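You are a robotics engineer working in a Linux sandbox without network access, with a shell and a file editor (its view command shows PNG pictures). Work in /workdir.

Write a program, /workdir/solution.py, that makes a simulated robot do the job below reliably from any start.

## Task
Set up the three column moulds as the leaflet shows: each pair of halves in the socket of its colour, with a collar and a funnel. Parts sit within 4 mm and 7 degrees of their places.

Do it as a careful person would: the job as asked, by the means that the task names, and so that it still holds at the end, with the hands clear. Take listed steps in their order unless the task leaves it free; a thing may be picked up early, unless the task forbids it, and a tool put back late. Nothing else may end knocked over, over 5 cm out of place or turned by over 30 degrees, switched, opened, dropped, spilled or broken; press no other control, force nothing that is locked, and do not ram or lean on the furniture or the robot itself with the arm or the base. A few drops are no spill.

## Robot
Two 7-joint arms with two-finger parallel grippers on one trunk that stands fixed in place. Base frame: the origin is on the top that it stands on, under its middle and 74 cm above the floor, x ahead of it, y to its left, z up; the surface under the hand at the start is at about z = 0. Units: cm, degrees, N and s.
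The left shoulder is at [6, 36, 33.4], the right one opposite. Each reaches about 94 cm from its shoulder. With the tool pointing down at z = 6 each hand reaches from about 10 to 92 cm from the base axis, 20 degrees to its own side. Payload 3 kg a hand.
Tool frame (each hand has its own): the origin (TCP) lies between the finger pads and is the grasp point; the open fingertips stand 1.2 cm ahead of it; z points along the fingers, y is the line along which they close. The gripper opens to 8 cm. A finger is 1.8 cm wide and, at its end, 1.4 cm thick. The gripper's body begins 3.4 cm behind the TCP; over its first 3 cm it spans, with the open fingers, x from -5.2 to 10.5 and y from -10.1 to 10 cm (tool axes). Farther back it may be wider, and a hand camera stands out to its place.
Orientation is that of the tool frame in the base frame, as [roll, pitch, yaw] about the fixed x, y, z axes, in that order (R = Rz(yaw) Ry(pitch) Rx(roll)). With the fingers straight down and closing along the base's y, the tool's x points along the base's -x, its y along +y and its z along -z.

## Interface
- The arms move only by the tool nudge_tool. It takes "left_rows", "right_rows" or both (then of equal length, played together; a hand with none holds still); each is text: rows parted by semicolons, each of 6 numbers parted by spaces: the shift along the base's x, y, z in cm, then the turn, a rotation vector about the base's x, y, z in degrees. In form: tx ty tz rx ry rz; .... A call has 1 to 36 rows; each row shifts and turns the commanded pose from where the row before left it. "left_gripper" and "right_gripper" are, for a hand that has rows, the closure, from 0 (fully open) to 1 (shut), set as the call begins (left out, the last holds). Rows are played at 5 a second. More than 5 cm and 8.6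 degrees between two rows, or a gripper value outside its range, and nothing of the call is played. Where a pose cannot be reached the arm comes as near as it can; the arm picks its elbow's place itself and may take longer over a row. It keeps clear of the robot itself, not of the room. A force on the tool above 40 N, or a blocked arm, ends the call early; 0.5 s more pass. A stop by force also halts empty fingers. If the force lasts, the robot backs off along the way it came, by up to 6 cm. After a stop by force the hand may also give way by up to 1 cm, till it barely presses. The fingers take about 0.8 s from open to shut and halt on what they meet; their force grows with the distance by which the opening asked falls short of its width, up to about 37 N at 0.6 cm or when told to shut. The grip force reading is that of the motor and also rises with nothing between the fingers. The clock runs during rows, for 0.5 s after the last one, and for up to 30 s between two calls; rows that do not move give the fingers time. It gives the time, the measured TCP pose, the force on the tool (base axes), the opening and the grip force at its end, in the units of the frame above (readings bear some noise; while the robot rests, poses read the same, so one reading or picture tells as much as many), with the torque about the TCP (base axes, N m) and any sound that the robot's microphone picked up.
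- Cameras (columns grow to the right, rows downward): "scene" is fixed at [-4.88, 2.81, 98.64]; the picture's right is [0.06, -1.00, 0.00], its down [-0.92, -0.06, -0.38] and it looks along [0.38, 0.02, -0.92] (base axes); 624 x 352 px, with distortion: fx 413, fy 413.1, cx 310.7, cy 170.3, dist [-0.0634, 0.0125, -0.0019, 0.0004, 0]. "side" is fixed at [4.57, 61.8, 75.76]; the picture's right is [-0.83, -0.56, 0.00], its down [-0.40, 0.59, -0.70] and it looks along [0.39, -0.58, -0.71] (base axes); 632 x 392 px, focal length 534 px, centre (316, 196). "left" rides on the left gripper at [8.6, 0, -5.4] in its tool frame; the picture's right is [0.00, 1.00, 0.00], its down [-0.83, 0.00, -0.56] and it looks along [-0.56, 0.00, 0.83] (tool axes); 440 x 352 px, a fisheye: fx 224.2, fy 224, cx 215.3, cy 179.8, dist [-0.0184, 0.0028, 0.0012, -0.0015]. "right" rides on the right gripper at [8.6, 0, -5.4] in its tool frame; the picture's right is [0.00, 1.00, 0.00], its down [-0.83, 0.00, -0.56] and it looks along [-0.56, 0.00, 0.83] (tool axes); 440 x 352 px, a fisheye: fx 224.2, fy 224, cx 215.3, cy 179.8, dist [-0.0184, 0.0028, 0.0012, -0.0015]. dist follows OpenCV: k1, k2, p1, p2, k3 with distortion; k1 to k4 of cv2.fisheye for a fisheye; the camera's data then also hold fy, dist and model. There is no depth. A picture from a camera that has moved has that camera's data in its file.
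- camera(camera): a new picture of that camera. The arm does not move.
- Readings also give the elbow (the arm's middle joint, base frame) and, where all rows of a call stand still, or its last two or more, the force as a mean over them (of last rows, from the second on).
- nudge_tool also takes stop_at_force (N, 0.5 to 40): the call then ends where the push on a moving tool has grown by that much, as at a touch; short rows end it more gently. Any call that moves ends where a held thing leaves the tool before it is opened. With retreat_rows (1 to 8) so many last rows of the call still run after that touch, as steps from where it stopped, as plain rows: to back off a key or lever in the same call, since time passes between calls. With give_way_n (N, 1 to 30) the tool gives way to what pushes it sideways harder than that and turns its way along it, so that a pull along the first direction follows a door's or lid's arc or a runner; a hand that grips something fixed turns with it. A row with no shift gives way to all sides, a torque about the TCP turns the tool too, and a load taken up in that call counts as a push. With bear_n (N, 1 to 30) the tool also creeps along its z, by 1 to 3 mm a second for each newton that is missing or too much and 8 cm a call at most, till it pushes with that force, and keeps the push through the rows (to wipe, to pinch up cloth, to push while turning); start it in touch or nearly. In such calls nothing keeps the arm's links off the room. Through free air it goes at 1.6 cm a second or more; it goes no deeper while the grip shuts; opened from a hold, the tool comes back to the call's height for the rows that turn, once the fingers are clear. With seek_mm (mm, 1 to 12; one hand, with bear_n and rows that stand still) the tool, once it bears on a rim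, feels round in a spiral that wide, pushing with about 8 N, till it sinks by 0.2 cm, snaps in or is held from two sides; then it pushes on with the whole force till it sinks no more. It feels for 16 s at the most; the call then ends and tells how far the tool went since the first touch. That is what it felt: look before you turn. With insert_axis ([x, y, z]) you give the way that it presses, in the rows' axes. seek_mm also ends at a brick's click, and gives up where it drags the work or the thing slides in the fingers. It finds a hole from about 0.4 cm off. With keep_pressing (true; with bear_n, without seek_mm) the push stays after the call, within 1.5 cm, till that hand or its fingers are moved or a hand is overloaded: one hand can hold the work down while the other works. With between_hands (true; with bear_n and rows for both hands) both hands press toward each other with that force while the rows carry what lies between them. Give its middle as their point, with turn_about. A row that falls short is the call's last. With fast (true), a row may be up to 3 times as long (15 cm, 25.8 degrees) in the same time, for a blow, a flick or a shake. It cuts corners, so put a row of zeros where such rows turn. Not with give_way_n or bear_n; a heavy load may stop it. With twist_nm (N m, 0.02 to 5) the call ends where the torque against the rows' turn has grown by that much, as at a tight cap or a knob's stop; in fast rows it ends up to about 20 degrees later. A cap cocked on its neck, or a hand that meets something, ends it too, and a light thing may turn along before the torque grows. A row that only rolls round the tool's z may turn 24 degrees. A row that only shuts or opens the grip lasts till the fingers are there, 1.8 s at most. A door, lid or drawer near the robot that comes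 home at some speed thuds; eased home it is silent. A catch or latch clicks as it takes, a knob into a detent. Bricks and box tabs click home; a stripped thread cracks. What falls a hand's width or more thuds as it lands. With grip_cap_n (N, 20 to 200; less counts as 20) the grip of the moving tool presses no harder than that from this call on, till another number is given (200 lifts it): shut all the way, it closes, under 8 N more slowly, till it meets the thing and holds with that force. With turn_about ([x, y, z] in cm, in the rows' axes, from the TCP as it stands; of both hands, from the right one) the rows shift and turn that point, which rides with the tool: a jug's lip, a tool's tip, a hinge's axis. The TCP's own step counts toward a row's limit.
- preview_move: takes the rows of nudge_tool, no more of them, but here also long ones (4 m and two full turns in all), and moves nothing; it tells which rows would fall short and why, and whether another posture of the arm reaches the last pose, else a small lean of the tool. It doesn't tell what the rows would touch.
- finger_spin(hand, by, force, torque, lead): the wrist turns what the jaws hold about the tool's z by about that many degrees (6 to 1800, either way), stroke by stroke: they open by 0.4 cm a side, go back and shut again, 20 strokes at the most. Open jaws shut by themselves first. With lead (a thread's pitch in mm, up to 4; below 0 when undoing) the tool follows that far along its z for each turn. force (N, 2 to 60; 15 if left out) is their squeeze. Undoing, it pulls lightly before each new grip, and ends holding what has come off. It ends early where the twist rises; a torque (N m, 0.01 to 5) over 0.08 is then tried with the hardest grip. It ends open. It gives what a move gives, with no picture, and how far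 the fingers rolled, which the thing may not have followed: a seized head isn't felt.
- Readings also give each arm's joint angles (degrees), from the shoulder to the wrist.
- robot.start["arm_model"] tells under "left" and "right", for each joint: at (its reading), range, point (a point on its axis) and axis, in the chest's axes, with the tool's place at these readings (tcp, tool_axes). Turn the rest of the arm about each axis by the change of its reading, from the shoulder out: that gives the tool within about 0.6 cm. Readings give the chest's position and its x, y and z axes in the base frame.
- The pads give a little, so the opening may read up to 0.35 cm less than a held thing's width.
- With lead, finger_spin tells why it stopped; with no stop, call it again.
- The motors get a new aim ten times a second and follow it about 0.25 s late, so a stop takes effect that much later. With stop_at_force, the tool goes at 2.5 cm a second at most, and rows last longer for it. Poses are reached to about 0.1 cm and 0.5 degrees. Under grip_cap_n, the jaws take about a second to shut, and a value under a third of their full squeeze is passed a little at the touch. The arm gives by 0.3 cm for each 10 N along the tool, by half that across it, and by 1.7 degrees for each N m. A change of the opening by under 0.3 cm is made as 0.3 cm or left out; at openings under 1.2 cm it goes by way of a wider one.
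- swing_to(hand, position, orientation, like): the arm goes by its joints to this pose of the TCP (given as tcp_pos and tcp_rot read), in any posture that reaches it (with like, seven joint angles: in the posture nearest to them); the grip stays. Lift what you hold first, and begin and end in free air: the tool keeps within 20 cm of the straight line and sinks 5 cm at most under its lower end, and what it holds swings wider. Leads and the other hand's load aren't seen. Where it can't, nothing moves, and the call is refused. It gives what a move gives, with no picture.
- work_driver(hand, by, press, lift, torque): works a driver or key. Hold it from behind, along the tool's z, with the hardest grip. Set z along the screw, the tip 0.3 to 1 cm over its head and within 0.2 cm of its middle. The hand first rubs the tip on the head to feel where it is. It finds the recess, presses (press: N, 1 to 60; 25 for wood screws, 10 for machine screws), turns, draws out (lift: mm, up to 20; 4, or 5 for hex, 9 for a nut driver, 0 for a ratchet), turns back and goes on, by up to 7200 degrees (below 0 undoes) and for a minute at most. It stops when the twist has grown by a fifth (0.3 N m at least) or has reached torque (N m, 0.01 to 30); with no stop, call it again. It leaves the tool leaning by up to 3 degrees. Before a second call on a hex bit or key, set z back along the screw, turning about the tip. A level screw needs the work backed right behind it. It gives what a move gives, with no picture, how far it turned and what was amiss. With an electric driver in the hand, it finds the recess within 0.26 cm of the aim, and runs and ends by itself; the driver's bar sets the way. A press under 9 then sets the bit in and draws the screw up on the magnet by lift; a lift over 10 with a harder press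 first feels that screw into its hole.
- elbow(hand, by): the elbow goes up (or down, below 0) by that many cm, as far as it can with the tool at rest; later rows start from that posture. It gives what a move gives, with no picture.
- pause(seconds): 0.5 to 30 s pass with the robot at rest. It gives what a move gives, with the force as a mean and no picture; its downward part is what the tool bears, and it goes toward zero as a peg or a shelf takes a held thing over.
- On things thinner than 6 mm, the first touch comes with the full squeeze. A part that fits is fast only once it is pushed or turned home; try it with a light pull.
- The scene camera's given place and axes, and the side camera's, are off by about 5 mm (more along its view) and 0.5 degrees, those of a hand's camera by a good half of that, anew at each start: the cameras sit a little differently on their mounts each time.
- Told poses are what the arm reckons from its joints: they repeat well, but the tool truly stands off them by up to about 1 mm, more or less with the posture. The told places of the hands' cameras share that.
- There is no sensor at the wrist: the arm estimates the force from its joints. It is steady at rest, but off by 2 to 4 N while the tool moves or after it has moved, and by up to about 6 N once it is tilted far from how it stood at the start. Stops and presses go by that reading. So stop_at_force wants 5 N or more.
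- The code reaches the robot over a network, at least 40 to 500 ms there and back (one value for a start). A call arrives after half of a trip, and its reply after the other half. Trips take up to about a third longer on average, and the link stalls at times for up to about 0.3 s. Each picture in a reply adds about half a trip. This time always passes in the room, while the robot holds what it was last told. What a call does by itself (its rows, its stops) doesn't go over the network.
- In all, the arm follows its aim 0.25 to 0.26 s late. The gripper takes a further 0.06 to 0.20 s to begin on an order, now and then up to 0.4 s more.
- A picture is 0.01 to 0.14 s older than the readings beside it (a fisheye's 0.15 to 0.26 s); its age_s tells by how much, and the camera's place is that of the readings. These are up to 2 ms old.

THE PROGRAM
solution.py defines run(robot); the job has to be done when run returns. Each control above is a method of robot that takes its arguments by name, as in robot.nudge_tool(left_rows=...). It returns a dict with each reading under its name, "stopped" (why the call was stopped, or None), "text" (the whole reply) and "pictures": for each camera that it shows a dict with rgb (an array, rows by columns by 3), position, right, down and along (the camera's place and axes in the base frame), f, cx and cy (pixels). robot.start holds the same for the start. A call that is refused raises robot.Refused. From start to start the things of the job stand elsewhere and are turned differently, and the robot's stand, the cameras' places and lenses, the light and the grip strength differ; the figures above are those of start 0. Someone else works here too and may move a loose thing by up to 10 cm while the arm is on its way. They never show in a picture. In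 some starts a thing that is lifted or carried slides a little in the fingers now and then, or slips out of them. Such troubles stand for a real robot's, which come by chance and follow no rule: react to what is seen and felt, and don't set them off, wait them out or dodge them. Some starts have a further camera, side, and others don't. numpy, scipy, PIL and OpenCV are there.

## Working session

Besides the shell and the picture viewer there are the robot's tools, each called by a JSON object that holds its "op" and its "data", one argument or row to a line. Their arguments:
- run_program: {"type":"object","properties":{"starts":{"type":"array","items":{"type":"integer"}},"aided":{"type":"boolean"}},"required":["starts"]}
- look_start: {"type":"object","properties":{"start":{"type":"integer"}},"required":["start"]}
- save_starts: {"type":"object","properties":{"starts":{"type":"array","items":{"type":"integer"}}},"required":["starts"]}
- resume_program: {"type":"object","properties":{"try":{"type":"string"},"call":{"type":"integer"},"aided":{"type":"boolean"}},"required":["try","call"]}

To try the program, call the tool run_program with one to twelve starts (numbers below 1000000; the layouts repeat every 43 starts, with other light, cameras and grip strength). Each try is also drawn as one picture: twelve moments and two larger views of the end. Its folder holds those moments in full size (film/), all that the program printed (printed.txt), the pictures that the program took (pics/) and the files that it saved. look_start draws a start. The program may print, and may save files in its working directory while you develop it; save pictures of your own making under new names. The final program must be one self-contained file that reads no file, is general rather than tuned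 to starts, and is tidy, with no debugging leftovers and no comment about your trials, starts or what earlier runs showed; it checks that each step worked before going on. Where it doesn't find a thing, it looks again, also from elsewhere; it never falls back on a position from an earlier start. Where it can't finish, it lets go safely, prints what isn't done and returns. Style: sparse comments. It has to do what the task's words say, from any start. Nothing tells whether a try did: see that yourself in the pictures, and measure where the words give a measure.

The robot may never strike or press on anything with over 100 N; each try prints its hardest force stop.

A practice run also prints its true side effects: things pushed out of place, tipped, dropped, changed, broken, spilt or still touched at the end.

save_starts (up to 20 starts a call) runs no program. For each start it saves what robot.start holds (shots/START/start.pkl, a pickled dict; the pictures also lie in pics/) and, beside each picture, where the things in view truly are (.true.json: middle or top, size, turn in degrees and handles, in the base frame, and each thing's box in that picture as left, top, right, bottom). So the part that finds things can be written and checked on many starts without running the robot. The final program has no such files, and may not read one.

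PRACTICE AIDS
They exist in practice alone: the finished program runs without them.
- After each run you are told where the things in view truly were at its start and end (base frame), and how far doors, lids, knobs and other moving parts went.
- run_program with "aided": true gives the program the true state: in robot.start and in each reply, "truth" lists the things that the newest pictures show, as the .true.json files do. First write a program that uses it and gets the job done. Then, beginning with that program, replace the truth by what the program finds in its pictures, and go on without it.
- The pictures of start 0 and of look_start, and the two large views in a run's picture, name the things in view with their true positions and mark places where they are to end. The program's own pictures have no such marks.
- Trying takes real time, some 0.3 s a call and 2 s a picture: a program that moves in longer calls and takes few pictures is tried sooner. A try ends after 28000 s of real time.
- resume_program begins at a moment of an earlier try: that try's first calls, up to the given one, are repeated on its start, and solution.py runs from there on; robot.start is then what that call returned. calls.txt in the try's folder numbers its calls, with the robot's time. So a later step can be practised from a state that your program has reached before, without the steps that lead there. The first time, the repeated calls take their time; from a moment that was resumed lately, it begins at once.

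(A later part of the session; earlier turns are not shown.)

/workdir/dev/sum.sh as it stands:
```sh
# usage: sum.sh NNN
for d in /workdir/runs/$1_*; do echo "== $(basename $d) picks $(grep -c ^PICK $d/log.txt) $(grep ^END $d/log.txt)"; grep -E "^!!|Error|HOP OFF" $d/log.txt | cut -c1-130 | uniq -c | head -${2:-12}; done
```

{"op": "run_program", "data": {
  "starts": [86,87,93,95,99,103],
  "aided": true
}}

```text
start 86: the program ran to its end; ended at 1037 s after 677 calls; force stops 0; side effects: none; picture: runs/021_start86/film.png
truly, at the start (base frame, cm): column stand middle [25.8, 4.0, 1.7], turned 180.0 degrees; green column half middle [26.9, 31.1, 6.3], turned -90.0 degrees; green column half middle [32.5, 23.9, 6.3], turned -90.0 degrees; column collar middle [26.9, -19.9, 2.4], turned -90.0 degrees; pouring funnel middle [26.9, -27.3, 2.6], turned 90.0 degrees; yellow column half middle [26.9, 23.9, 6.3], turned 90.0 degrees; yellow column half middle [38.1, 31.1, 6.3], turned -90.0 degrees; column collar middle [33.5, -19.9, 2.4], turned -90.0 degrees; pouring funnel middle [33.5, -27.3, 2.6], turned 90.0 degrees; purple column half middle [32.5, 31.1, 6.3], turned 90.0 degrees; purple column half middle [38.1, 23.9, 6.3], turned 90.0 degrees; column collar middle [40.1, -19.9, 2.4], turned -90.0 degrees; pouring funnel middle [40.1, -27.3, 2.6], turned 90.0 degrees; column mould leaflet middle [56.4, 4.5, 13.3], turned -92.0 degrees; ball of twine middle [68.0, 49.0, 3.5], turned 120.0 degrees; masking tape middle [66.5, -44.0, 1.3], turned 90.0 degrees
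truly, at the end (base frame, cm): column stand middle [25.8, 4.0, 1.7], turned 180.0 degrees; green column half middle [34.3, 4.8, 6.7], turned 0.0 degrees; green column half middle [34.3, 3.0, 6.7], turned 180.0 degrees; column collar middle [34.3, 4.0, 11.2], turned 0.0 degrees; pouring funnel middle [17.3, 4.0, 13.2], turned 92.0 degrees; yellow column half middle [25.8, 5.0, 6.7], turned -1.0 degrees; yellow column half middle [25.8, 3.1, 6.7], turned 179.0 degrees; column collar middle [25.8, 4.1, 11.2], turned 179.0 degrees; pouring funnel middle [34.3, 3.9, 13.2], turned 86.0 degrees; purple column half middle [17.3, 3.2, 6.7], turned 180.0 degrees; purple column half middle [17.3, 5.0, 6.7], turned 0.0 degrees; column collar middle [17.3, 4.1, 11.2], turned 0.0 degrees; pouring funnel middle [25.9, 4.0, 13.2], turned 90.0 degrees
Setback: dropped
Setback: dropped
Setback: the green half does not go into its place
Setback: dropped
All three moulds are set up.

start 87: the program ran to its end; ended at 930 s after 650 calls; force stops 0; side effects: none; picture: runs/021_start87/film.png
truly, at the start (base frame, cm): column stand middle [26.1, -0.5, 1.7], turned 87.0 degrees; green column half middle [26.9, 26.1, 6.3], turned -90.0 degrees; green column half middle [32.5, 18.9, 6.3], turned -90.0 degrees; column collar middle [26.9, -24.9, 2.4], turned -90.0 degrees; pouring funnel middle [26.9, -32.3, 2.6], turned 90.0 degrees; yellow column half middle [26.9, 18.9, 6.3], turned 90.0 degrees; yellow column half middle [38.1, 26.1, 6.3], turned -90.0 degrees; column collar middle [33.5, -24.9, 2.4], turned -90.0 degrees; pouring funnel middle [33.5, -32.3, 2.6], turned 90.0 degrees; purple column half middle [32.5, 26.1, 6.3], turned 90.0 degrees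; purple column half middle [38.1, 18.9, 6.3], turned 90.0 degrees; column collar middle [43.3, -23.4, 2.4], turned 115.0 degrees; pouring funnel middle [40.1, -32.3, 2.6], turned 90.0 degrees; column mould leaflet middle [58.7, -4.9, 13.3], turned -89.0 degrees; shell holder middle [32.5, 22.5, 1.4], turned -90.0 degrees; ball of twine middle [68.0, 44.0, 3.5], turned 120.0 degrees
truly, at the end (base frame, cm): column stand middle [26.1, -0.5, 1.7], turned 87.0 degrees; green column half middle [24.7, -8.9, 6.7], turned 87.0 degrees; green column half middle [26.5, -9.0, 6.7], turned -93.0 degrees; column collar middle [26.7, 7.9, 11.2], turned -93.0 degrees; pouring funnel middle [26.6, 7.9, 13.2], turned 85.0 degrees; yellow column half middle [25.3, -0.4, 6.7], turned 87.0 degrees; yellow column half middle [27.1, -0.6, 6.7], turned -93.0 degrees; column collar middle [26.1, -0.5, 11.2], turned 87.0 degrees; pouring funnel middle [25.6, -9.0, 13.2], turned 88.0 degrees; purple column half middle [27.6, 7.9, 6.7], turned -93.0 degrees; purple column half middle [25.7, 8.0, 6.7], turned 87.0 degrees; column collar middle [25.5, -8.9, 11.2], turned 87.0 degrees; pouring funnel middle [26.1, -0.6, 13.2], turned 88.0 degrees
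Setback: dropped
Setback: dropped
Setback: the right hand did not get there: stopped in row 5 (right hand): the held thing left the tool; the co
Setback: dropped
Setback: dropped
All three moulds are set up.

start 93: the program ran to its end; ended at 959 s after 594 calls; force stops 0; side effects: none; picture: runs/021_start93/film.png
truly, at the start (base frame, cm): column stand middle [24.9, -0.9, 1.7], turned -107.0 degrees; green column half middle [21.9, 26.1, 6.3], turned -90.0 degrees; green column half middle [27.5, 18.9, 6.3], turned -90.0 degrees; column collar middle [20.6, -23.7, 2.4], turned -138.0 degrees; pouring funnel middle [21.9, -32.3, 2.6], turned 90.0 degrees; yellow column half middle [21.9, 18.9, 6.3], turned 90.0 degrees; yellow column half middle [33.1, 26.1, 6.3], turned -90.0 degrees; column collar middle [28.5, -24.9, 2.4], turned -90.0 degrees; pouring funnel middle [28.5, -32.3, 2.6], turned 90.0 degrees; purple column half middle [27.5, 26.1, 6.3], turned 90.0 degrees; purple column half middle [33.1, 18.9, 6.3], turned 90.0 degrees; column collar middle [35.1, -24.9, 2.4], turned -90.0 degrees; pouring funnel middle [35.1, -32.3, 2.6], turned 90.0 degrees; column mould leaflet middle [53.9, -3.9, 13.3], turned -94.0 degrees; ball of twine middle [63.0, 44.0, 3.5], turned 120.0 degrees; funnel holder middle [28.5, -28.5, 0.8], turned -90.0 degrees
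truly, at the end (base frame, cm): column stand middle [24.9, -0.9, 1.7], turned -107.0 degrees; green column half middle [28.2, 7.0, 6.7], turned -107.0 degrees; green column half middle [26.5, 7.5, 6.7], turned 73.0 degrees; column collar middle [22.4, -9.0, 11.2], turned -107.0 degrees; pouring funnel middle [24.8, -0.8, 13.2], turned 52.0 degrees; yellow column half middle [24.0, -0.6, 6.7], turned 73.0 degrees; yellow column half middle [25.7, -1.1, 6.7], turned -107.0 degrees; column collar middle [27.4, 7.2, 11.2], turned -106.0 degrees; pouring funnel middle [27.4, 7.2, 13.2], turned 102.0 degrees; purple column half middle [21.6, -8.8, 6.7], turned 73.0 degrees; purple column half middle [23.3, -9.3, 6.7], turned -107.0 degrees; column collar middle [24.8, -0.9, 11.2], turned -106.0 degrees; pouring funnel middle [22.4, -9.1, 13.2], turned -162.0 degrees
Setback: dropped
Setback: dropped
Setback: dropped
Setback: the funnel is not where it was
All three moulds are set up.

start 95: the program ran to its end; ended at 1215 s after 752 calls; force stops 0; side effects: none; picture: runs/021_start95/film.png
truly, at the start (base frame, cm): column stand middle [29.0, 14.1, 1.7], turned 120.0 degrees; green column half middle [26.9, 41.1, 6.3], turned -90.0 degrees; green column half middle [32.5, 33.9, 6.3], turned -90.0 degrees; column collar middle [26.7, -10.0, 2.4], turned -87.0 degrees; pouring funnel middle [27.1, -17.4, 2.6], turned 93.0 degrees; yellow column half middle [26.9, 33.9, 6.3], turned 90.0 degrees; yellow column half middle [38.1, 41.1, 6.3], turned -90.0 degrees; column collar middle [33.3, -9.7, 2.4], turned -87.0 degrees; pouring funnel middle [33.7, -17.1, 2.6], turned 93.0 degrees; purple column half middle [32.5, 41.1, 6.3], turned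 90.0 degrees; purple column half middle [38.1, 33.9, 6.3], turned 90.0 degrees; column collar middle [42.3, -9.0, 2.4], turned 173.0 degrees; pouring funnel middle [40.3, -16.7, 2.6], turned 93.0 degrees; column mould leaflet middle [58.2, 12.9, 13.3], turned -92.0 degrees; pink face cloth middle [36.0, 64.4, 1.8], its own corners [[33.5, 66.0, 0.3], [23.4, 63.6, 0.5], [27.4, 61.9, 2.3], [43.0, 56.6, 0.3]], 36% lying open; shell holder middle [32.5, 37.5, 1.4], turned -90.0 degrees
truly, at the end (base frame, cm): column stand middle [29.0, 14.1, 1.7], turned 120.0 degrees; green column half middle [32.4, 6.2, 6.7], turned 120.0 degrees; green column half middle [34.0, 7.2, 6.7], turned -60.0 degrees; column collar middle [24.8, 21.4, 11.2], turned -61.0 degrees; pouring funnel middle [29.1, 14.0, 13.2], turned 67.0 degrees; yellow column half middle [28.3, 13.6, 6.7], turned 120.0 degrees; yellow column half middle [29.9, 14.5, 6.7], turned -60.0 degrees; column collar middle [29.1, 14.1, 11.2], turned -60.0 degrees; pouring funnel middle [24.9, 21.4, 13.2], turned 84.0 degrees; purple column half middle [25.6, 21.9, 6.7], turned -61.0 degrees; purple column half middle [24.1, 21.0, 6.7], turned 119.0 degrees; column collar middle [33.2, 6.7, 11.2], turned 120.0 degrees; pouring funnel middle [33.2, 6.6, 13.2], turned 89.0 degrees; pink face cloth middle [36.0, 64.4, 1.8], its own corners [[33.5, 66.0, 0.3], [23.4, 63.6, 0.5], [27.4, 61.9, 2.3], [43.0, 56.6, 0.3]], 36% lying open
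Setback: dropped
Setback: dropped
Setback: dropped
Setback: dropped
All three moulds are set up.

start 99: the program ran to its end; ended at 1109 s after 699 calls; force stops 0; side effects: none; picture: runs/021_start99/film.png
truly, at the start (base frame, cm): column stand middle [26.7, -2.1, 1.7], turned -18.0 degrees; green column half middle [21.7, 29.1, 6.3], turned -81.0 degrees; green column half middle [28.4, 23.0, 6.3], turned -81.0 degrees; column collar middle [21.0, -18.2, 2.4], turned -90.0 degrees; pouring funnel middle [21.9, -27.3, 2.6], turned 90.0 degrees; yellow column half middle [22.9, 22.0, 6.3], turned 99.0 degrees; yellow column half middle [32.8, 31.0, 6.3], turned -81.0 degrees; column collar middle [28.5, -19.9, 2.4], turned -90.0 degrees; pouring funnel middle [28.5, -27.3, 2.6], turned 90.0 degrees; purple column half middle [27.2, 30.1, 6.3], turned 99.0 degrees; purple column half middle [33.9, 23.9, 6.3], turned 99.0 degrees; column collar middle [35.1, -19.9, 2.4], turned -90.0 degrees; pouring funnel middle [35.1, -27.3, 2.6], turned 90.0 degrees; column mould leaflet middle [52.6, 5.3, 13.3], turned -89.0 degrees; masking tape middle [61.5, -44.0, 1.3], turned 90.0 degrees; shell holder middle [27.8, 26.5, 1.4], turned -81.0 degrees
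truly, at the end (base frame, cm): column stand middle [26.7, -2.1, 1.7], turned -18.0 degrees; green column half middle [18.4, -0.4, 6.7], turned 162.0 degrees; green column half middle [19.0, 1.3, 6.7], turned -18.0 degrees; column collar middle [18.7, 0.4, 11.2], turned -18.0 degrees; pouring funnel middle [34.8, -4.7, 13.2], turned 106.0 degrees; yellow column half middle [26.5, -3.0, 6.7], turned 163.0 degrees; yellow column half middle [27.0, -1.3, 6.7], turned -17.0 degrees; column collar middle [26.7, -2.2, 11.2], turned -17.0 degrees; pouring funnel middle [26.8, -2.1, 13.2], turned 102.0 degrees; purple column half middle [35.1, -3.8, 6.7], turned -18.0 degrees; purple column half middle [34.6, -5.5, 6.7], turned 162.0 degrees; column collar middle [34.9, -4.7, 11.2], turned -18.0 degrees; pouring funnel middle [18.7, 0.5, 13.2], turned 82.0 degrees
Setback: dropped
Setback: dropped
Setback: dropped
All three moulds are set up.

start 103: the program ran to its end; ended at 3581 s after 1367 calls; force stops 0; side effects: none; picture: runs/021_start103/film.png
truly, at the start (base frame, cm): column stand middle [25.6, 13.4, 1.7], turned -8.0 degrees; green column half middle [26.9, 36.1, 6.3], turned -90.0 degrees; green column half middle [32.5, 28.9, 6.3], turned -90.0 degrees; column collar middle [26.3, -12.4, 2.4], turned -65.0 degrees; pouring funnel middle [27.2, -21.3, 2.6], turned 89.0 degrees; yellow column half middle [26.9, 28.9, 6.3], turned 90.0 degrees; yellow column half middle [38.1, 36.1, 6.3], turned -90.0 degrees; column collar middle [34.0, -14.1, 2.4], turned -91.0 degrees; pouring funnel middle [33.8, -21.5, 2.6], turned 89.0 degrees; purple column half middle [32.5, 36.1, 6.3], turned 90.0 degrees; purple column half middle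 [38.1, 28.9, 6.3], turned 90.0 degrees; column collar middle [43.1, -13.5, 2.4], turned -77.0 degrees; pouring funnel middle [40.4, -21.7, 2.6], turned 89.0 degrees; column mould leaflet middle [58.7, 8.4, 13.3], turned -86.0 degrees; ball of twine middle [68.0, 54.0, 3.5], turned 120.0 degrees; shell holder middle [32.5, 32.5, 1.4], turned -90.0 degrees
truly, at the end (base frame, cm): column stand middle [25.6, 13.4, 1.7], turned -8.0 degrees; green column half middle [17.1, 13.6, 6.7], turned 172.0 degrees; green column half middle [17.3, 15.4, 6.7], turned -8.0 degrees; column collar middle [26.3, -12.4, 2.4], turned -65.0 degrees; pouring funnel middle [27.2, -21.3, 2.6], turned 89.0 degrees; yellow column half middle [43.4, -34.8, 0.9], turned -90.0 degrees; yellow column half middle [25.7, 14.3, 6.7], turned -8.0 degrees; column collar middle [34.0, -14.1, 2.4], turned -91.0 degrees; pouring funnel middle [33.8, -21.5, 2.6], turned 89.0 degrees; purple column half middle [32.5, 36.1, 6.3], turned 90.0 degrees; purple column half middle [38.1, 28.9, 6.3], turned 90.0 degrees; column collar middle [43.1, -13.5, 2.4], turned -77.0 degrees; pouring funnel middle [40.4, -21.7, 2.6], turned 89.0 degrees
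Setback: dropped
Setback: there is nowhere to put the yellow half
Setback: the right hand did not get there: it fell short
Setback: there is nowhere to put the yellow half
Setback: there is nowhere to put the yellow half
Setback: there is nowhere to put the yellow half
```

```bash
cd /workdir; grep -E "^PICK|^GOAL|^!!|MOVE FAILED|^state|held|  grip 0" runs/021_start103/log.txt | cut -c1-210 | awk '/DROPPED/{f=1} f' | head -44; sh dev/sum.sh 021 14 | grep -v "HOP OFF"
```

```text
!! DROPPED ON PURPOSE yellow half [25.98 19.76 23.56]
!! Setback: dropped
state 8
state 9
PICK ('half', 'yellow') right yellow half [21.1  25.04  0.86] yaw 18.6 tilt 90.4 s0.76  w 4.970294997461916 at [-0.03 -1.77 -2.07] lean 90.0 0.0 15.5s
  grip 0 [21.77, 23.15, 2.6] F[0.8, 0.2, 1.6] gap 4.29 margin 16  43.9
    held yellow half [21.3  25.7  17.51] yaw 2.2 tilt 27.3 s0.30  grasp [ 0.39 -2.43 -0.97] ERR [-0.3   0.7   1.61] y0.2 true tilt 90
state 10
!! Setback: there is nowhere to put the yellow half
state 11
  MOVE FAILED [21.69, -23.65, 18.89] F[0.7, -0.8, -1.7] gap 4.29 margin 0  (array([-3.19,  8.25, 13.11]), array([ 59.29, -19.54,  -7.74])) [-106.1    4.5  162.3  154.7  -18.2   90.8  119. ] time_s: 657.3
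!! Setback: the right hand did not get there: it fell short
state 12
    held yellow half [ 34.93 -35.67  32.12] yaw 24.0 tilt 21.4 s0.45  grasp [ 0.67 -2.24  0.12] ERR [-0.67  0.03  1.82] y-6.0 true tilt 90
state 13
!! Setback: there is nowhere to put the yellow half
state 14
    held yellow half [ 25.36 -17.44  32.36] yaw -95.7 tilt 21.0 s0.40  grasp [ 0.66 -2.36 -0.07] ERR [0.56 0.56 2.06] y-5.7 true tilt 90
state 15
!! Setback: there is nowhere to put the yellow half
state 16
    held yellow half [ 43.58 -39.49  32.1 ] yaw -95.7 tilt 20.0 s0.42  grasp [ 0.69 -2.5   0.  ] ERR [0.68 0.51 1.9 ] y-5.7 true tilt 91
state 17
!! Setback: there is nowhere to put the yellow half
state 18
    held yellow half [ 19.67 -23.57  32.5 ] yaw 166.7 tilt 20.1 s0.44  grasp [ 0.57 -2.6  -0.35] ERR [ 0.47 -0.77  2.3 ] y-3.3 true tilt 91
state 19
!! Setback: there is nowhere to put the yellow half
state 20
    held yellow half [ 43.56 -39.35  32.46] yaw -93.6 tilt 20.0 s0.42  grasp [ 0.58 -2.61 -0.26] ERR [0.66 0.55 2.26] y-3.6 true tilt 91
state 21
!! Setback: there is nowhere to put the yellow half
state 22
    held yellow half [ 19.61 -23.6   32.55] yaw 167.2 tilt 20.2 s0.44  grasp [ 0.53 -2.67 -0.32] ERR [ 0.51 -0.8   2.35] y-2.8 true tilt 91
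state 23
!! Setback: there is nowhere to put the yellow half
state 24
    held yellow half [ 43.66 -39.28  32.74] yaw -93.4 tilt 20.5 s0.42  grasp [ 0.58 -2.76 -0.51] ERR [0.76 0.72 2.54] y-3.4 true tilt 91
state 25
!! Setback: there is nowhere to put the yellow half
state 26
    held yellow half [ 19.65 -23.58  32.58] yaw 166.6 tilt 19.7 s0.43  grasp [ 0.59 -2.65 -0.36] ERR [ 0.55 -0.78  2.38] y-3.4 true tilt 91
state 27
!! Setback: there is nowhere to put the yellow half
== 021_start103 picks 5 END real 5120
      1 !! DROPPED ON PURPOSE yellow half [25.98 19.76 23.56]
      1 !! Setback: dropped
      1 !! Setback: there is nowhere to put the yellow half
      1 !! Setback: the right hand did not get there: it fell short
      4 !! Setback: there is nowhere to put the yellow half
== 021_start86 picks 16 END real 1294
      1 !! DROPPED ON PURPOSE green half [29.65 21.28 24.99]
      1 !! Setback: dropped
      1 !! DROPPED ON PURPOSE green half [33.33  8.57 23.59]
      1 !! Setback: dropped
      1 !! Setback: the green half does not go into its place
      1 !! DROPPED ON PURPOSE collar [33.89 -7.4  17.07]
      1 !! Setback: dropped
      1 !! All three moulds are set up.
== 021_start87 picks 17 END real 1168
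      1 !! DROPPED ON PURPOSE green half [26.75  3.79 25.02]
      1 !! Setback: dropped
      1 !! DROPPED ON PURPOSE green half [30.8   9.86 27.73]
      1 !! Setback: dropped
      1 !! Setback: the right hand did not get there: stopped in row 5 (right hand): the held thing left the tool; the commanded pose is n
      1 !! DROPPED ON PURPOSE collar [ 29.8  -12.47  17.04]
      1 !! Setback: dropped
      1 !! DROPPED ON PURPOSE funnel [ 37.7  -28.55  18.82]
      1 !! Setback: dropped
      1 !! All three moulds are set up.
== 021_start93 picks 16 END real 1147
      1 !! DROPPED ON PURPOSE green half [27.03 10.8  25.02]
      1 !! Setback: dropped
      1 !! DROPPED ON PURPOSE green half [26.79 10.08 25.38]
      1 !! Setback: dropped
      1 !! DROPPED ON PURPOSE funnel [29.83 -6.05 18.7 ]
      1 !! Setback: dropped
      1 !! Setback: the funnel is not where it was
      1 !! All three moulds are set up.
== 021_start95 picks 20 END real 1549
      1 !! DROPPED ON PURPOSE green half [30.36 23.26 25.18]
      1 !! Setback: dropped
      1 !! DROPPED ON PURPOSE green half [33.52 15.86 25.05]
      1 !! Setback: dropped
      1 !! DROPPED ON PURPOSE collar [33.27 -6.08 17.08]
      1 !! Setback: dropped
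      1 !! DROPPED ON PURPOSE funnel [ 32.68 -10.33  22.09]
      1 !! Setback: dropped
      1 !! All three moulds are set up.
== 021_start99 picks 20 END real 1377
      1 !! DROPPED ON PURPOSE green half [20.23 14.16 25.24]
      1 !! Setback: dropped
      1 !! DROPPED ON PURPOSE green half [19.13  3.01 25.01]
      1 !! Setback: dropped
      1 !! DROPPED ON PURPOSE collar [ 35.05 -17.5   17.13]
      1 !! Setback: dropped
      1 !! All three moulds are set up.
```

```bash
cd /workdir; ls; wc -l src/*.py; cat dev/build.sh; cat src/l_job.py
```

```text
__pycache__
dev
pics
runs
shots
solution.py
src
start0
tmp
  135 src/a_head.py
  222 src/b_arm.py
  109 src/c_things.py
   76 src/e_body.py
  113 src/f_shapes.py
  130 src/g_view.py
   91 src/h_fit.py
  238 src/i_search.py
  180 src/j_world.py
  223 src/k_plan.py
  409 src/l_job.py
 1926 total
cd /workdir; cat src/*.py > solution.py; [ "$1" = final ] || cat dev/log.py $1 >> solution.py; python -m py_compile solution.py && wc -l solution.py

# ---------------------------------------------------------------- the job

MIDDLE, FAR_SIDE = (32, 0), {"left": (30, -28), "right": (30, 30)}
# How far a part travels from the rim of its seat till it is home.
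DEPTH = {"half": 2.2, "collar": 1.8, "funnel": 1.25}
# How far a part may shift and turn in the fingers, in a grasp that is fit for seating it and in one that is not.
IN_HAND = {True: (0.5, 0.06, 0.5, 0.6, 8, 0.6), False: (0.5, 0.2, 0.5, 8, 8, 8)}
PROBE_OFFSETS = ((0, 0), (0, 0), (0, 0.12), (0, -0.12), (0.12, 0), (-0.12, 0))
ROUNDS_PER_STEP = 32


def other_hand(hand):
    return HANDS[hand == "left"]


class Job:
    def __init__(self, robot):
        self.body, self.world, self.eyes = Body(robot), World(), {}
        self.hand, self.retreat = "left", None
        self.load = self.origin = None
        self.shunned, self.doubted, self.jams, self.early_moves = [], [], 0, 0

    # ---- getting about

    def swing(self, hand, q):
        self.hand, self.retreat = hand, None
        for arm, goal in ((other_hand(hand), PARK), (hand, q)):
            if travel(self.body.joints(arm), goal) > (0.5 if arm == hand else 10):
                space = Space(arm, self.body.joints(other_hand(arm)), self.world.tall(), self.world.top())
                carried = self.load and self.load.hand == arm
                self.body.swing(arm, goal, space, self.load_corners() if carried else ())

    def load_corners(self):
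        return apply(np.linalg.inv(self.load.grasp.tool), CORNERS * EXTENT[self.load.part.kind])

    def go_over(self, pick, T):
        """Brings the hand above the pose from which it takes or sets down a part at T."""
        way = way_down(self.world, pick, T)
        q = self.world.work_space(pick.hand).entry(way, self.body.joints(pick.hand))[1]
        self.shunned.append((pick.hand, way[-1]))
        if q is None:
            raise Setback(f"the {pick.part} is out of reach")
        self.swing(pick.hand, q)
        self.retreat = way[0]

    def rise(self):
        if self.retreat is not None:
            retreat, self.retreat = self.retreat, None
            tool = self.body.tool(self.hand)
            height = max(retreat[2, 3] - tool[2, 3], 0)
            self.body.move(self.hand, raised(tool, height))

    # ---- looking

    def look(self):
        picture, tool = self.body.picture(self.hand), self.body.tool(self.hand)
        eye = self.eyes.setdefault(self.hand, Eye(picture, tool))
        if self.load:
            self.load.part.T = tool @ np.linalg.inv(self.load.grasp.tool)
        return View(picture, eye, tool, self.body.opening(self.hand))

    def scan(self, hand, point, height, yaws=(60, 180, 300)):
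        """Views of a place from several sides."""
        space, todo, views = Space(hand, PARK, self.world.tall(), self.world.top()), [], []
        height = max(height, self.world.top() + 5 + 10 * bool(self.load))
        for yaw in yaws:
            for turn in (0, 20, -20, 40, -40):
                T = pose((*point, height), (0, 0, yaw + turn)) @ DOWN @ pose((3, 0, 0))
                cost, q = space.entry([T], self.body.joints(hand))
                if cost < 12 and space.gaps(q[None], ())[0, 1] > 2:
                    todo.append(T)
                    break
        while todo:
            choices = [space.entry([T], self.body.joints(hand))[1] for T in todo]
            nearest = int(np.argmin(travel(self.body.joints(hand), np.array(choices))))
            del todo[nearest]
            self.swing(hand, choices[nearest])
            if not self.load and self.body.opening(hand) < 7.5:
                self.body.grip(hand, 8)
            views.append(self.look())
            if self.load:
                self.check_grip()
                views[-1].cover(self.load.part)
        return views

    def first_look(self):
        """Finds the stand, calibrates each hand's camera on it, and then finds all else."""
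        world, everything = self.world, []
        for hand in HANDS:
            tool = self.body.tool(hand)
            if hand not in self.eyes:
                self.body.play(hand, self.body.rows(hand, [raised(tool, max(42 - tool[2, 3], 0))], 2.5))
        world.things = []
        for hand in HANDS:
            views = self.scan(hand, MIDDLE, 32)
            for point in (FAR_SIDE[hand], (20, 14), (20, -14), FAR_SIDE[other_hand(hand)]):
                views += self.scan(hand, point, 32)
                world.find_fixtures(views, ("stand", "leaflet"))
                if world.one("stand") and world.one("leaflet"):
                    break
            else:
                raise Setback("the stand or the leaflet is not to be seen")
            stand = world.one("stand")
            yaw = np.degrees(np.arctan2(stand.T[1, 0], stand.T[0, 0]))
            close = self.scan(hand, stand.T[:2, 3], 17, (yaw + 90, yaw - 90))
            chosen = close + best_views(views, stand.T[:3, 3], 4)
            if calibrate(self.eyes[hand], stand, chosen, world.things, self.body.rng) < 0.6:
                raise Setback("the stand is not where it was seen")
            everything += views + close
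        world.overview = everything
        world.update(everything)
        self.survey(None, everything)

    def stations(self, point):
        if point is not None:
            yield (np.clip(point[0], 20, 40), np.clip(point[1], -42, 42)), 30
        for place in (MIDDLE, *FAR_SIDE.values(), (20, 18), (20, -18), (38, 40), (38, -40)):
            for hint in self.world.hints[:2]:
                yield hint, 20
            yield place, 32

    def survey(self, point, views=()):
        """Looks over the place, if one is given, and then elsewhere till every thing is accounted for."""
        views, visited = list(views), []
        for place, height in self.stations(point):
            if views and not self.world.missing():
                return
            if all(np.linalg.norm(np.r_[place, height] - done) > 4 for done in visited):
                visited.append(np.r_[place, height])
                fresh = self.scan(self.hand, place, height)
                if len(fresh) < 2 and not self.load:
                    fresh += self.scan(other_hand(self.hand), place, height)
                views += fresh
                if fresh:
                    self.world.update(views)

    def check_surroundings(self, view):
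        gone = [thing for thing in self.world.displaced_things(view) if thing not in self.doubted]
        self.doubted += gone
        if gone:
            raise Setback(f"the {gone[0]} is not where it was")

    # ---- picking up

    def holds(self, pick):
        return abs(self.body.opening(pick.hand) - pick.grasp.width) < min(0.75, 0.6 * pick.grasp.width)

    def check_grip(self):
        if not self.holds(self.load):
            raise Setback(f"the {self.load.part} has left the fingers")

    def pick_up(self, pick):
        hand, part, grasp = pick
        planned, views = part.T, []
        self.go_over(pick, planned)
        self.body.grip(hand, grasp.opening)
        for near in (False, True):
            if near:
                low = clear_of(part, part.T, part.T @ grasp.tool)
                self.body.move(hand, raised(low, self.retreat[2, 3] - low[2, 3]), low)
            views.append(self.look())
            self.check_surroundings(views[-1])
            if not self.world.follow(part, views) or presence(part, views[-1:], self.world.things) < 0.45:
                raise Setback(f"the {part} is not where it was")
            tight = np.isinf(clearance_cost(part, part.T, grasp, self.world.solids(part)))
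            if part.seat or tight or np.dot(apart(planned, part.T), (1, 0.1)) > 3:
                return self.rise()
        tool = part.T @ grasp.tool
        self.body.move(hand, clear_of(part, part.T, tool))
        self.body.feel(hand, tool, step=0.4, force=8)
        if not self.body.arrived(hand, tool, 0.35):
            raise Setback(f"the fingers did not get round the {part}")
        if grasp.shove is not None:
            return self.shove(pick)
        self.body.grip(hand, 0)
        if not self.holds(pick):
            self.body.grip(hand, grasp.opening)
            raise Setback(f"the fingers did not shut on the {part}")
        self.shunned.pop()
        self.world.things.remove(part)
        self.load, self.origin, self.world.held, self.jams = pick, part.T, part, 0
        self.body.move(hand, raised(self.body.tool(hand), 2.5), step=1)
        self.rise()

    def shove(self, pick):
        hand, part, grasp = pick
        start = self.body.tool(hand)
        self.body.feel(hand, displaced(start, grasp.shove + 0.5 * unit(grasp.shove)), step=0.3)
        part.T = displaced(part.T, difference(start, self.body.tool(hand))[0] - 0.5 * unit(grasp.shove))
        tool = displaced(self.body.tool(hand), -0.5 * unit(grasp.shove))
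        self.body.move(hand, tool, clear_of(part, part.T, tool), step=1)
        self.recover()

    # ---- putting down

    def look_at_load(self, needed=True):
        """A view, from which the held part's pose in the fingers is measured anew."""
        view = self.look()
        self.check_grip()
        _, part, grasp = self.load
        expected = view.tool @ np.linalg.inv(grasp.tool)
        for swings in ((0, 9, -9), (0, 20, -20, 35, -35, 50, -50, 70, -70)):
            slides = [raised(view.tool, -down) @ spin("y", swung) @ np.linalg.inv(grasp.tool)
                      for down in (0, 0.4, 0.8, 1.3, 2, -0.4) for swung in swings]
            best_fit(part, slides, [view], self.world.things, (8, 6, 4, 3, 2, 1.5), IN_HAND[grasp.fits],
                     view.tool[:3, :3])
            if part.score > 0.45:
                break
        if part.score < 0.3:
            part.T = expected
            if needed:
                self.jams += 1
                raise Setback(f"the {part} cannot be made out in the fingers")
        self.load = self.load._replace(grasp=grasp._replace(tool=np.linalg.solve(part.T, view.tool)))
        view.cover(part)
        return view

    def aim(self, goal, views):
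        """The poses in which the held part enters its seat and ends in it, by the latest views."""
        world, part, stand = self.world, self.load.part, self.world.one("stand")
        halves = world.seated("half", goal.seat)
        if not world.follow(stand, views) or not all(world.track(half, views) for half in halves):
            raise Setback(f"the {goal.seat} socket is not as it was")
        T = min(seats(part.kind, goal.seat, stand), key=lambda T: np.dot(apart(T, goal.T), (1, 0.1)))
        if part.kind != "half":
            necks = [apply(half.T, np.array([[0, -0.9, 4.6]]))[0] for half in halves]
            twist = np.mean([np.arcsin(np.cross(stand.T[:3, 0], h.T[:3, 0])[2] * np.sign(stand.T[:3, 0] @ h.T[:3, 0]))
                             for h in halves])
            T = displaced(T, (np.mean(necks, 0) - T[:3, 3]) * (1, 1, 0), (0, 0, np.degrees(twist)))
            return T, T
        entry = T @ pose((0, 0.08, 0))
        if not halves:
            return entry, entry
        x, y, _ = np.linalg.solve(T, halves[0].T)[:3, 3]
        return entry, T @ pose((np.clip(x, -0.15, 0.15), np.clip(y + 1.78, -0.2, 0.08), 0))

    def seat_load(self, goal):
        hand, part, _ = self.load
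        depth, stand = DEPTH[part.kind], self.world.one("stand")
        views = [self.look_at_load()]
        self.check_surroundings(views[0])
        entry, _ = self.aim(goal, views)
        beside = pose(entry[:3, 1] * 0.5 * bool(part.kind == "half" and self.world.seated("half", goal.seat)))
        low = beside @ raised(entry, depth + 2.5) @ self.load.grasp.tool
        self.body.move(hand, raised(low, max(self.body.tool(hand)[2, 3] - low[2, 3], 0)), step=1.5)
        self.body.feel(hand, low, step=0.5, force=10)
        for offset in PROBE_OFFSETS:
            for height in (depth + 0.6, None):
                views = views[:1] + [self.look_at_load(needed=False)]
                entry, end = (pose(stand.T[:3, :2] @ offset) @ T @ self.load.grasp.tool for T in self.aim(goal, views))
                if height:
                    self.body.feel(hand, raised(entry, height), step=0.4, force=8)
            self.body.feel(hand, raised(entry, depth + 0.4), raised(entry, 0.9), raised(end, 0.5), raised(end, -0.6))
            self.check_grip()
            if self.body.tool(hand)[2, 3] < end[2, 3] + 0.35:
                return
            self.body.move(hand, raised(entry, depth + 1.2), step=0.6)
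        self.jams += 2
        raise Setback(f"the {part} does not go into its place")

    def lower_load(self, goal):
        self.check_surroundings(self.look_at_load())
        tool = goal.T @ self.load.grasp.tool
        self.body.move(self.hand, raised(tool, self.body.tool(self.hand)[2, 3] - tool[2, 3]), raised(tool, 2))
        self.body.feel(self.hand, raised(tool, -0.8))
        self.check_grip()
        if self.body.tool(self.hand)[2, 3] > tool[2, 3] + 0.8:
            raise Setback(f"there is something under the {self.load.part}")

    def release(self):
        hand, part, grasp = self.load
        part.T = self.body.tool(hand) @ np.linalg.inv(grasp.tool)
        self.body.grip(hand, grasp.opening)
        self.world.things.append(part)
        self.load = self.world.held = None
        self.body.move(hand, clear_of(part, part.T, self.body.tool(hand)), step=1)

    def put_down(self, goal):
        part = self.load.part
        self.go_over(self.load, goal.T)
        (self.seat_load if goal.seat else self.lower_load)(goal)
        if goal.seat:
            self.shunned.pop()
        self.release()
        part.seat = goal.seat
        views = [self.look()]
        self.rise()
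        views.append(self.look())
        if goal.seat:
            self.world.follow(self.world.one("stand"), views)
        if not self.world.follow(part, views) or part.seat != goal.seat:
            raise Setback(f"the {part} did not stay where it was put")

    # ---- deciding

    def in_the_way(self, colour):
        column = box(2.5, 2.1, (SOCKET_FLOOR, 18), self.world.one("stand").T @ pose((SOCKET_X[colour], 0, 0)))
        return [part for part in self.world.loose() if box_gap(part.solids(), [column]) < -0.1]

    def choose_pick(self, kind, colour):
        world, planner = self.world, Planner(self.world, self.body, self.shunned)
        parts = [part for part in world.loose() if (kind, colour) in world.steps_for(part)]
        if not parts or not world.one("stand"):
            raise Setback(f"no {kind} is to be seen for the {colour} column")
        # What the finished columns would put out of reach is moved away while there is room.
        for part in world.loose():
            if part not in parts and self.early_moves < 8 and apart(part.T, world.one("stand").T)[0] < 28:
                if planner.at_turn(part, -1).hemmed_in(part, part.T) and (plan := planner.pick_to_move(part)):
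                    self.early_moves += 1
                    return plan[1]
        blocking = self.in_the_way(colour)
        if len(blocking) < 2 and all(part in parts for part in blocking):
            # Of two halves the more awkward goes first, while an empty socket leaves the fingers more room.
            choices = [[part] for part in blocking or parts] if kind == "half" else [blocking or parts]
            plans = [plan for choice in choices if (plan := planner.pick_for(choice, planner.seat_goals(kind, colour)))]
            if plans:
                return max(plans, key=lambda plan: plan[0])[1]
        distance = {other: min(apart(other.T, part.T)[0] for part in blocking or parts) for other in world.loose()}
        for part in sorted(distance, key=distance.get):
            if distance[part] < 14 and (plan := planner.pick_to_move(part)):
                return plan[1]
        for part in blocking or parts:
            if plan := planner.pick_to_shove(part):
                return plan[1]
        raise Setback(f"there is no way to take a {kind} for the {colour} column")

    def choose_goal(self, step):
        """The held part's seat if it can go there, or else a place on the table."""
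        part, planner = self.load.part, Planner(self.world, self.body, self.shunned)
        best = None
        if self.jams < 2 and step in self.world.steps_for(part):
            if self.world.one("stand") and not self.in_the_way(step[1]):
                best = planner.goal_for(self.load, planner.seat_goals(*step))
        best = best or planner.goal_for(self.load, planner.rest_goals(part, self.origin))
        if not best:
            raise Setback(f"there is nowhere to put the {part}")
        return best[1]

    def recover(self):
        point = self.body.tool(self.hand)[:2, 3]
        if self.load and not self.holds(self.load):
            self.load.part.T = self.origin
            self.world.things.append(self.load.part)
            self.load = self.world.held = None
        self.rise()
        if self.world.overview:
            self.survey(point)

    def inspect(self):
        stand = self.world.one("stand")
        self.world.update(self.scan(self.hand, stand.T[:2, 3], 24))

    def work(self):
        rounds, troubled, inspected = Counter(), False, False
        while self.world.undone() or not inspected:
            step = (self.world.undone() + [None])[0]
            rounds[step] += 1
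            if rounds[step] > ROUNDS_PER_STEP:
                return
            try:
                if troubled:
                    self.recover()
                elif not self.world.overview:
                    self.first_look()
                elif self.load:
                    self.look_at_load()
                    self.put_down(self.choose_goal(step))
                elif step:
                    self.pick_up(self.choose_pick(*step))
                else:
                    self.inspect()
                troubled, inspected = False, not (step or troubled)
            except Setback as setback:
                print(f"Setback: {setback}")
                troubled = True

    def let_go(self):
        """Sets down what is still held: on a free place if that works, else on what lies under it."""
        try:
            self.rise()
            if self.load and self.holds(self.load):
                self.put_down(self.choose_goal(None))
        except Setback as setback:
            print(f"Setback: {setback}")
            if self.load and self.holds(self.load):
                self.retreat = self.body.tool(self.hand)
                self.body.feel(self.hand, raised(self.retreat, -self.retreat[2, 3]), step=0.4)
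                self.release()

    def finish(self):
        try:
            self.let_go()
            self.rise()
            self.swing(self.hand, PARK)
        except Setback as setback:
            print(f"Setback: {setback}")
        for kind, colour in self.world.undone():
            print(f"Not done: the {colour} column's {'halves' if kind == 'half' else kind}")
        if not self.world.undone():
            print("All three moulds are set up.")


def run(robot):
    job = Job(robot)
    try:
        job.work()
    finally:
        job.finish()
```

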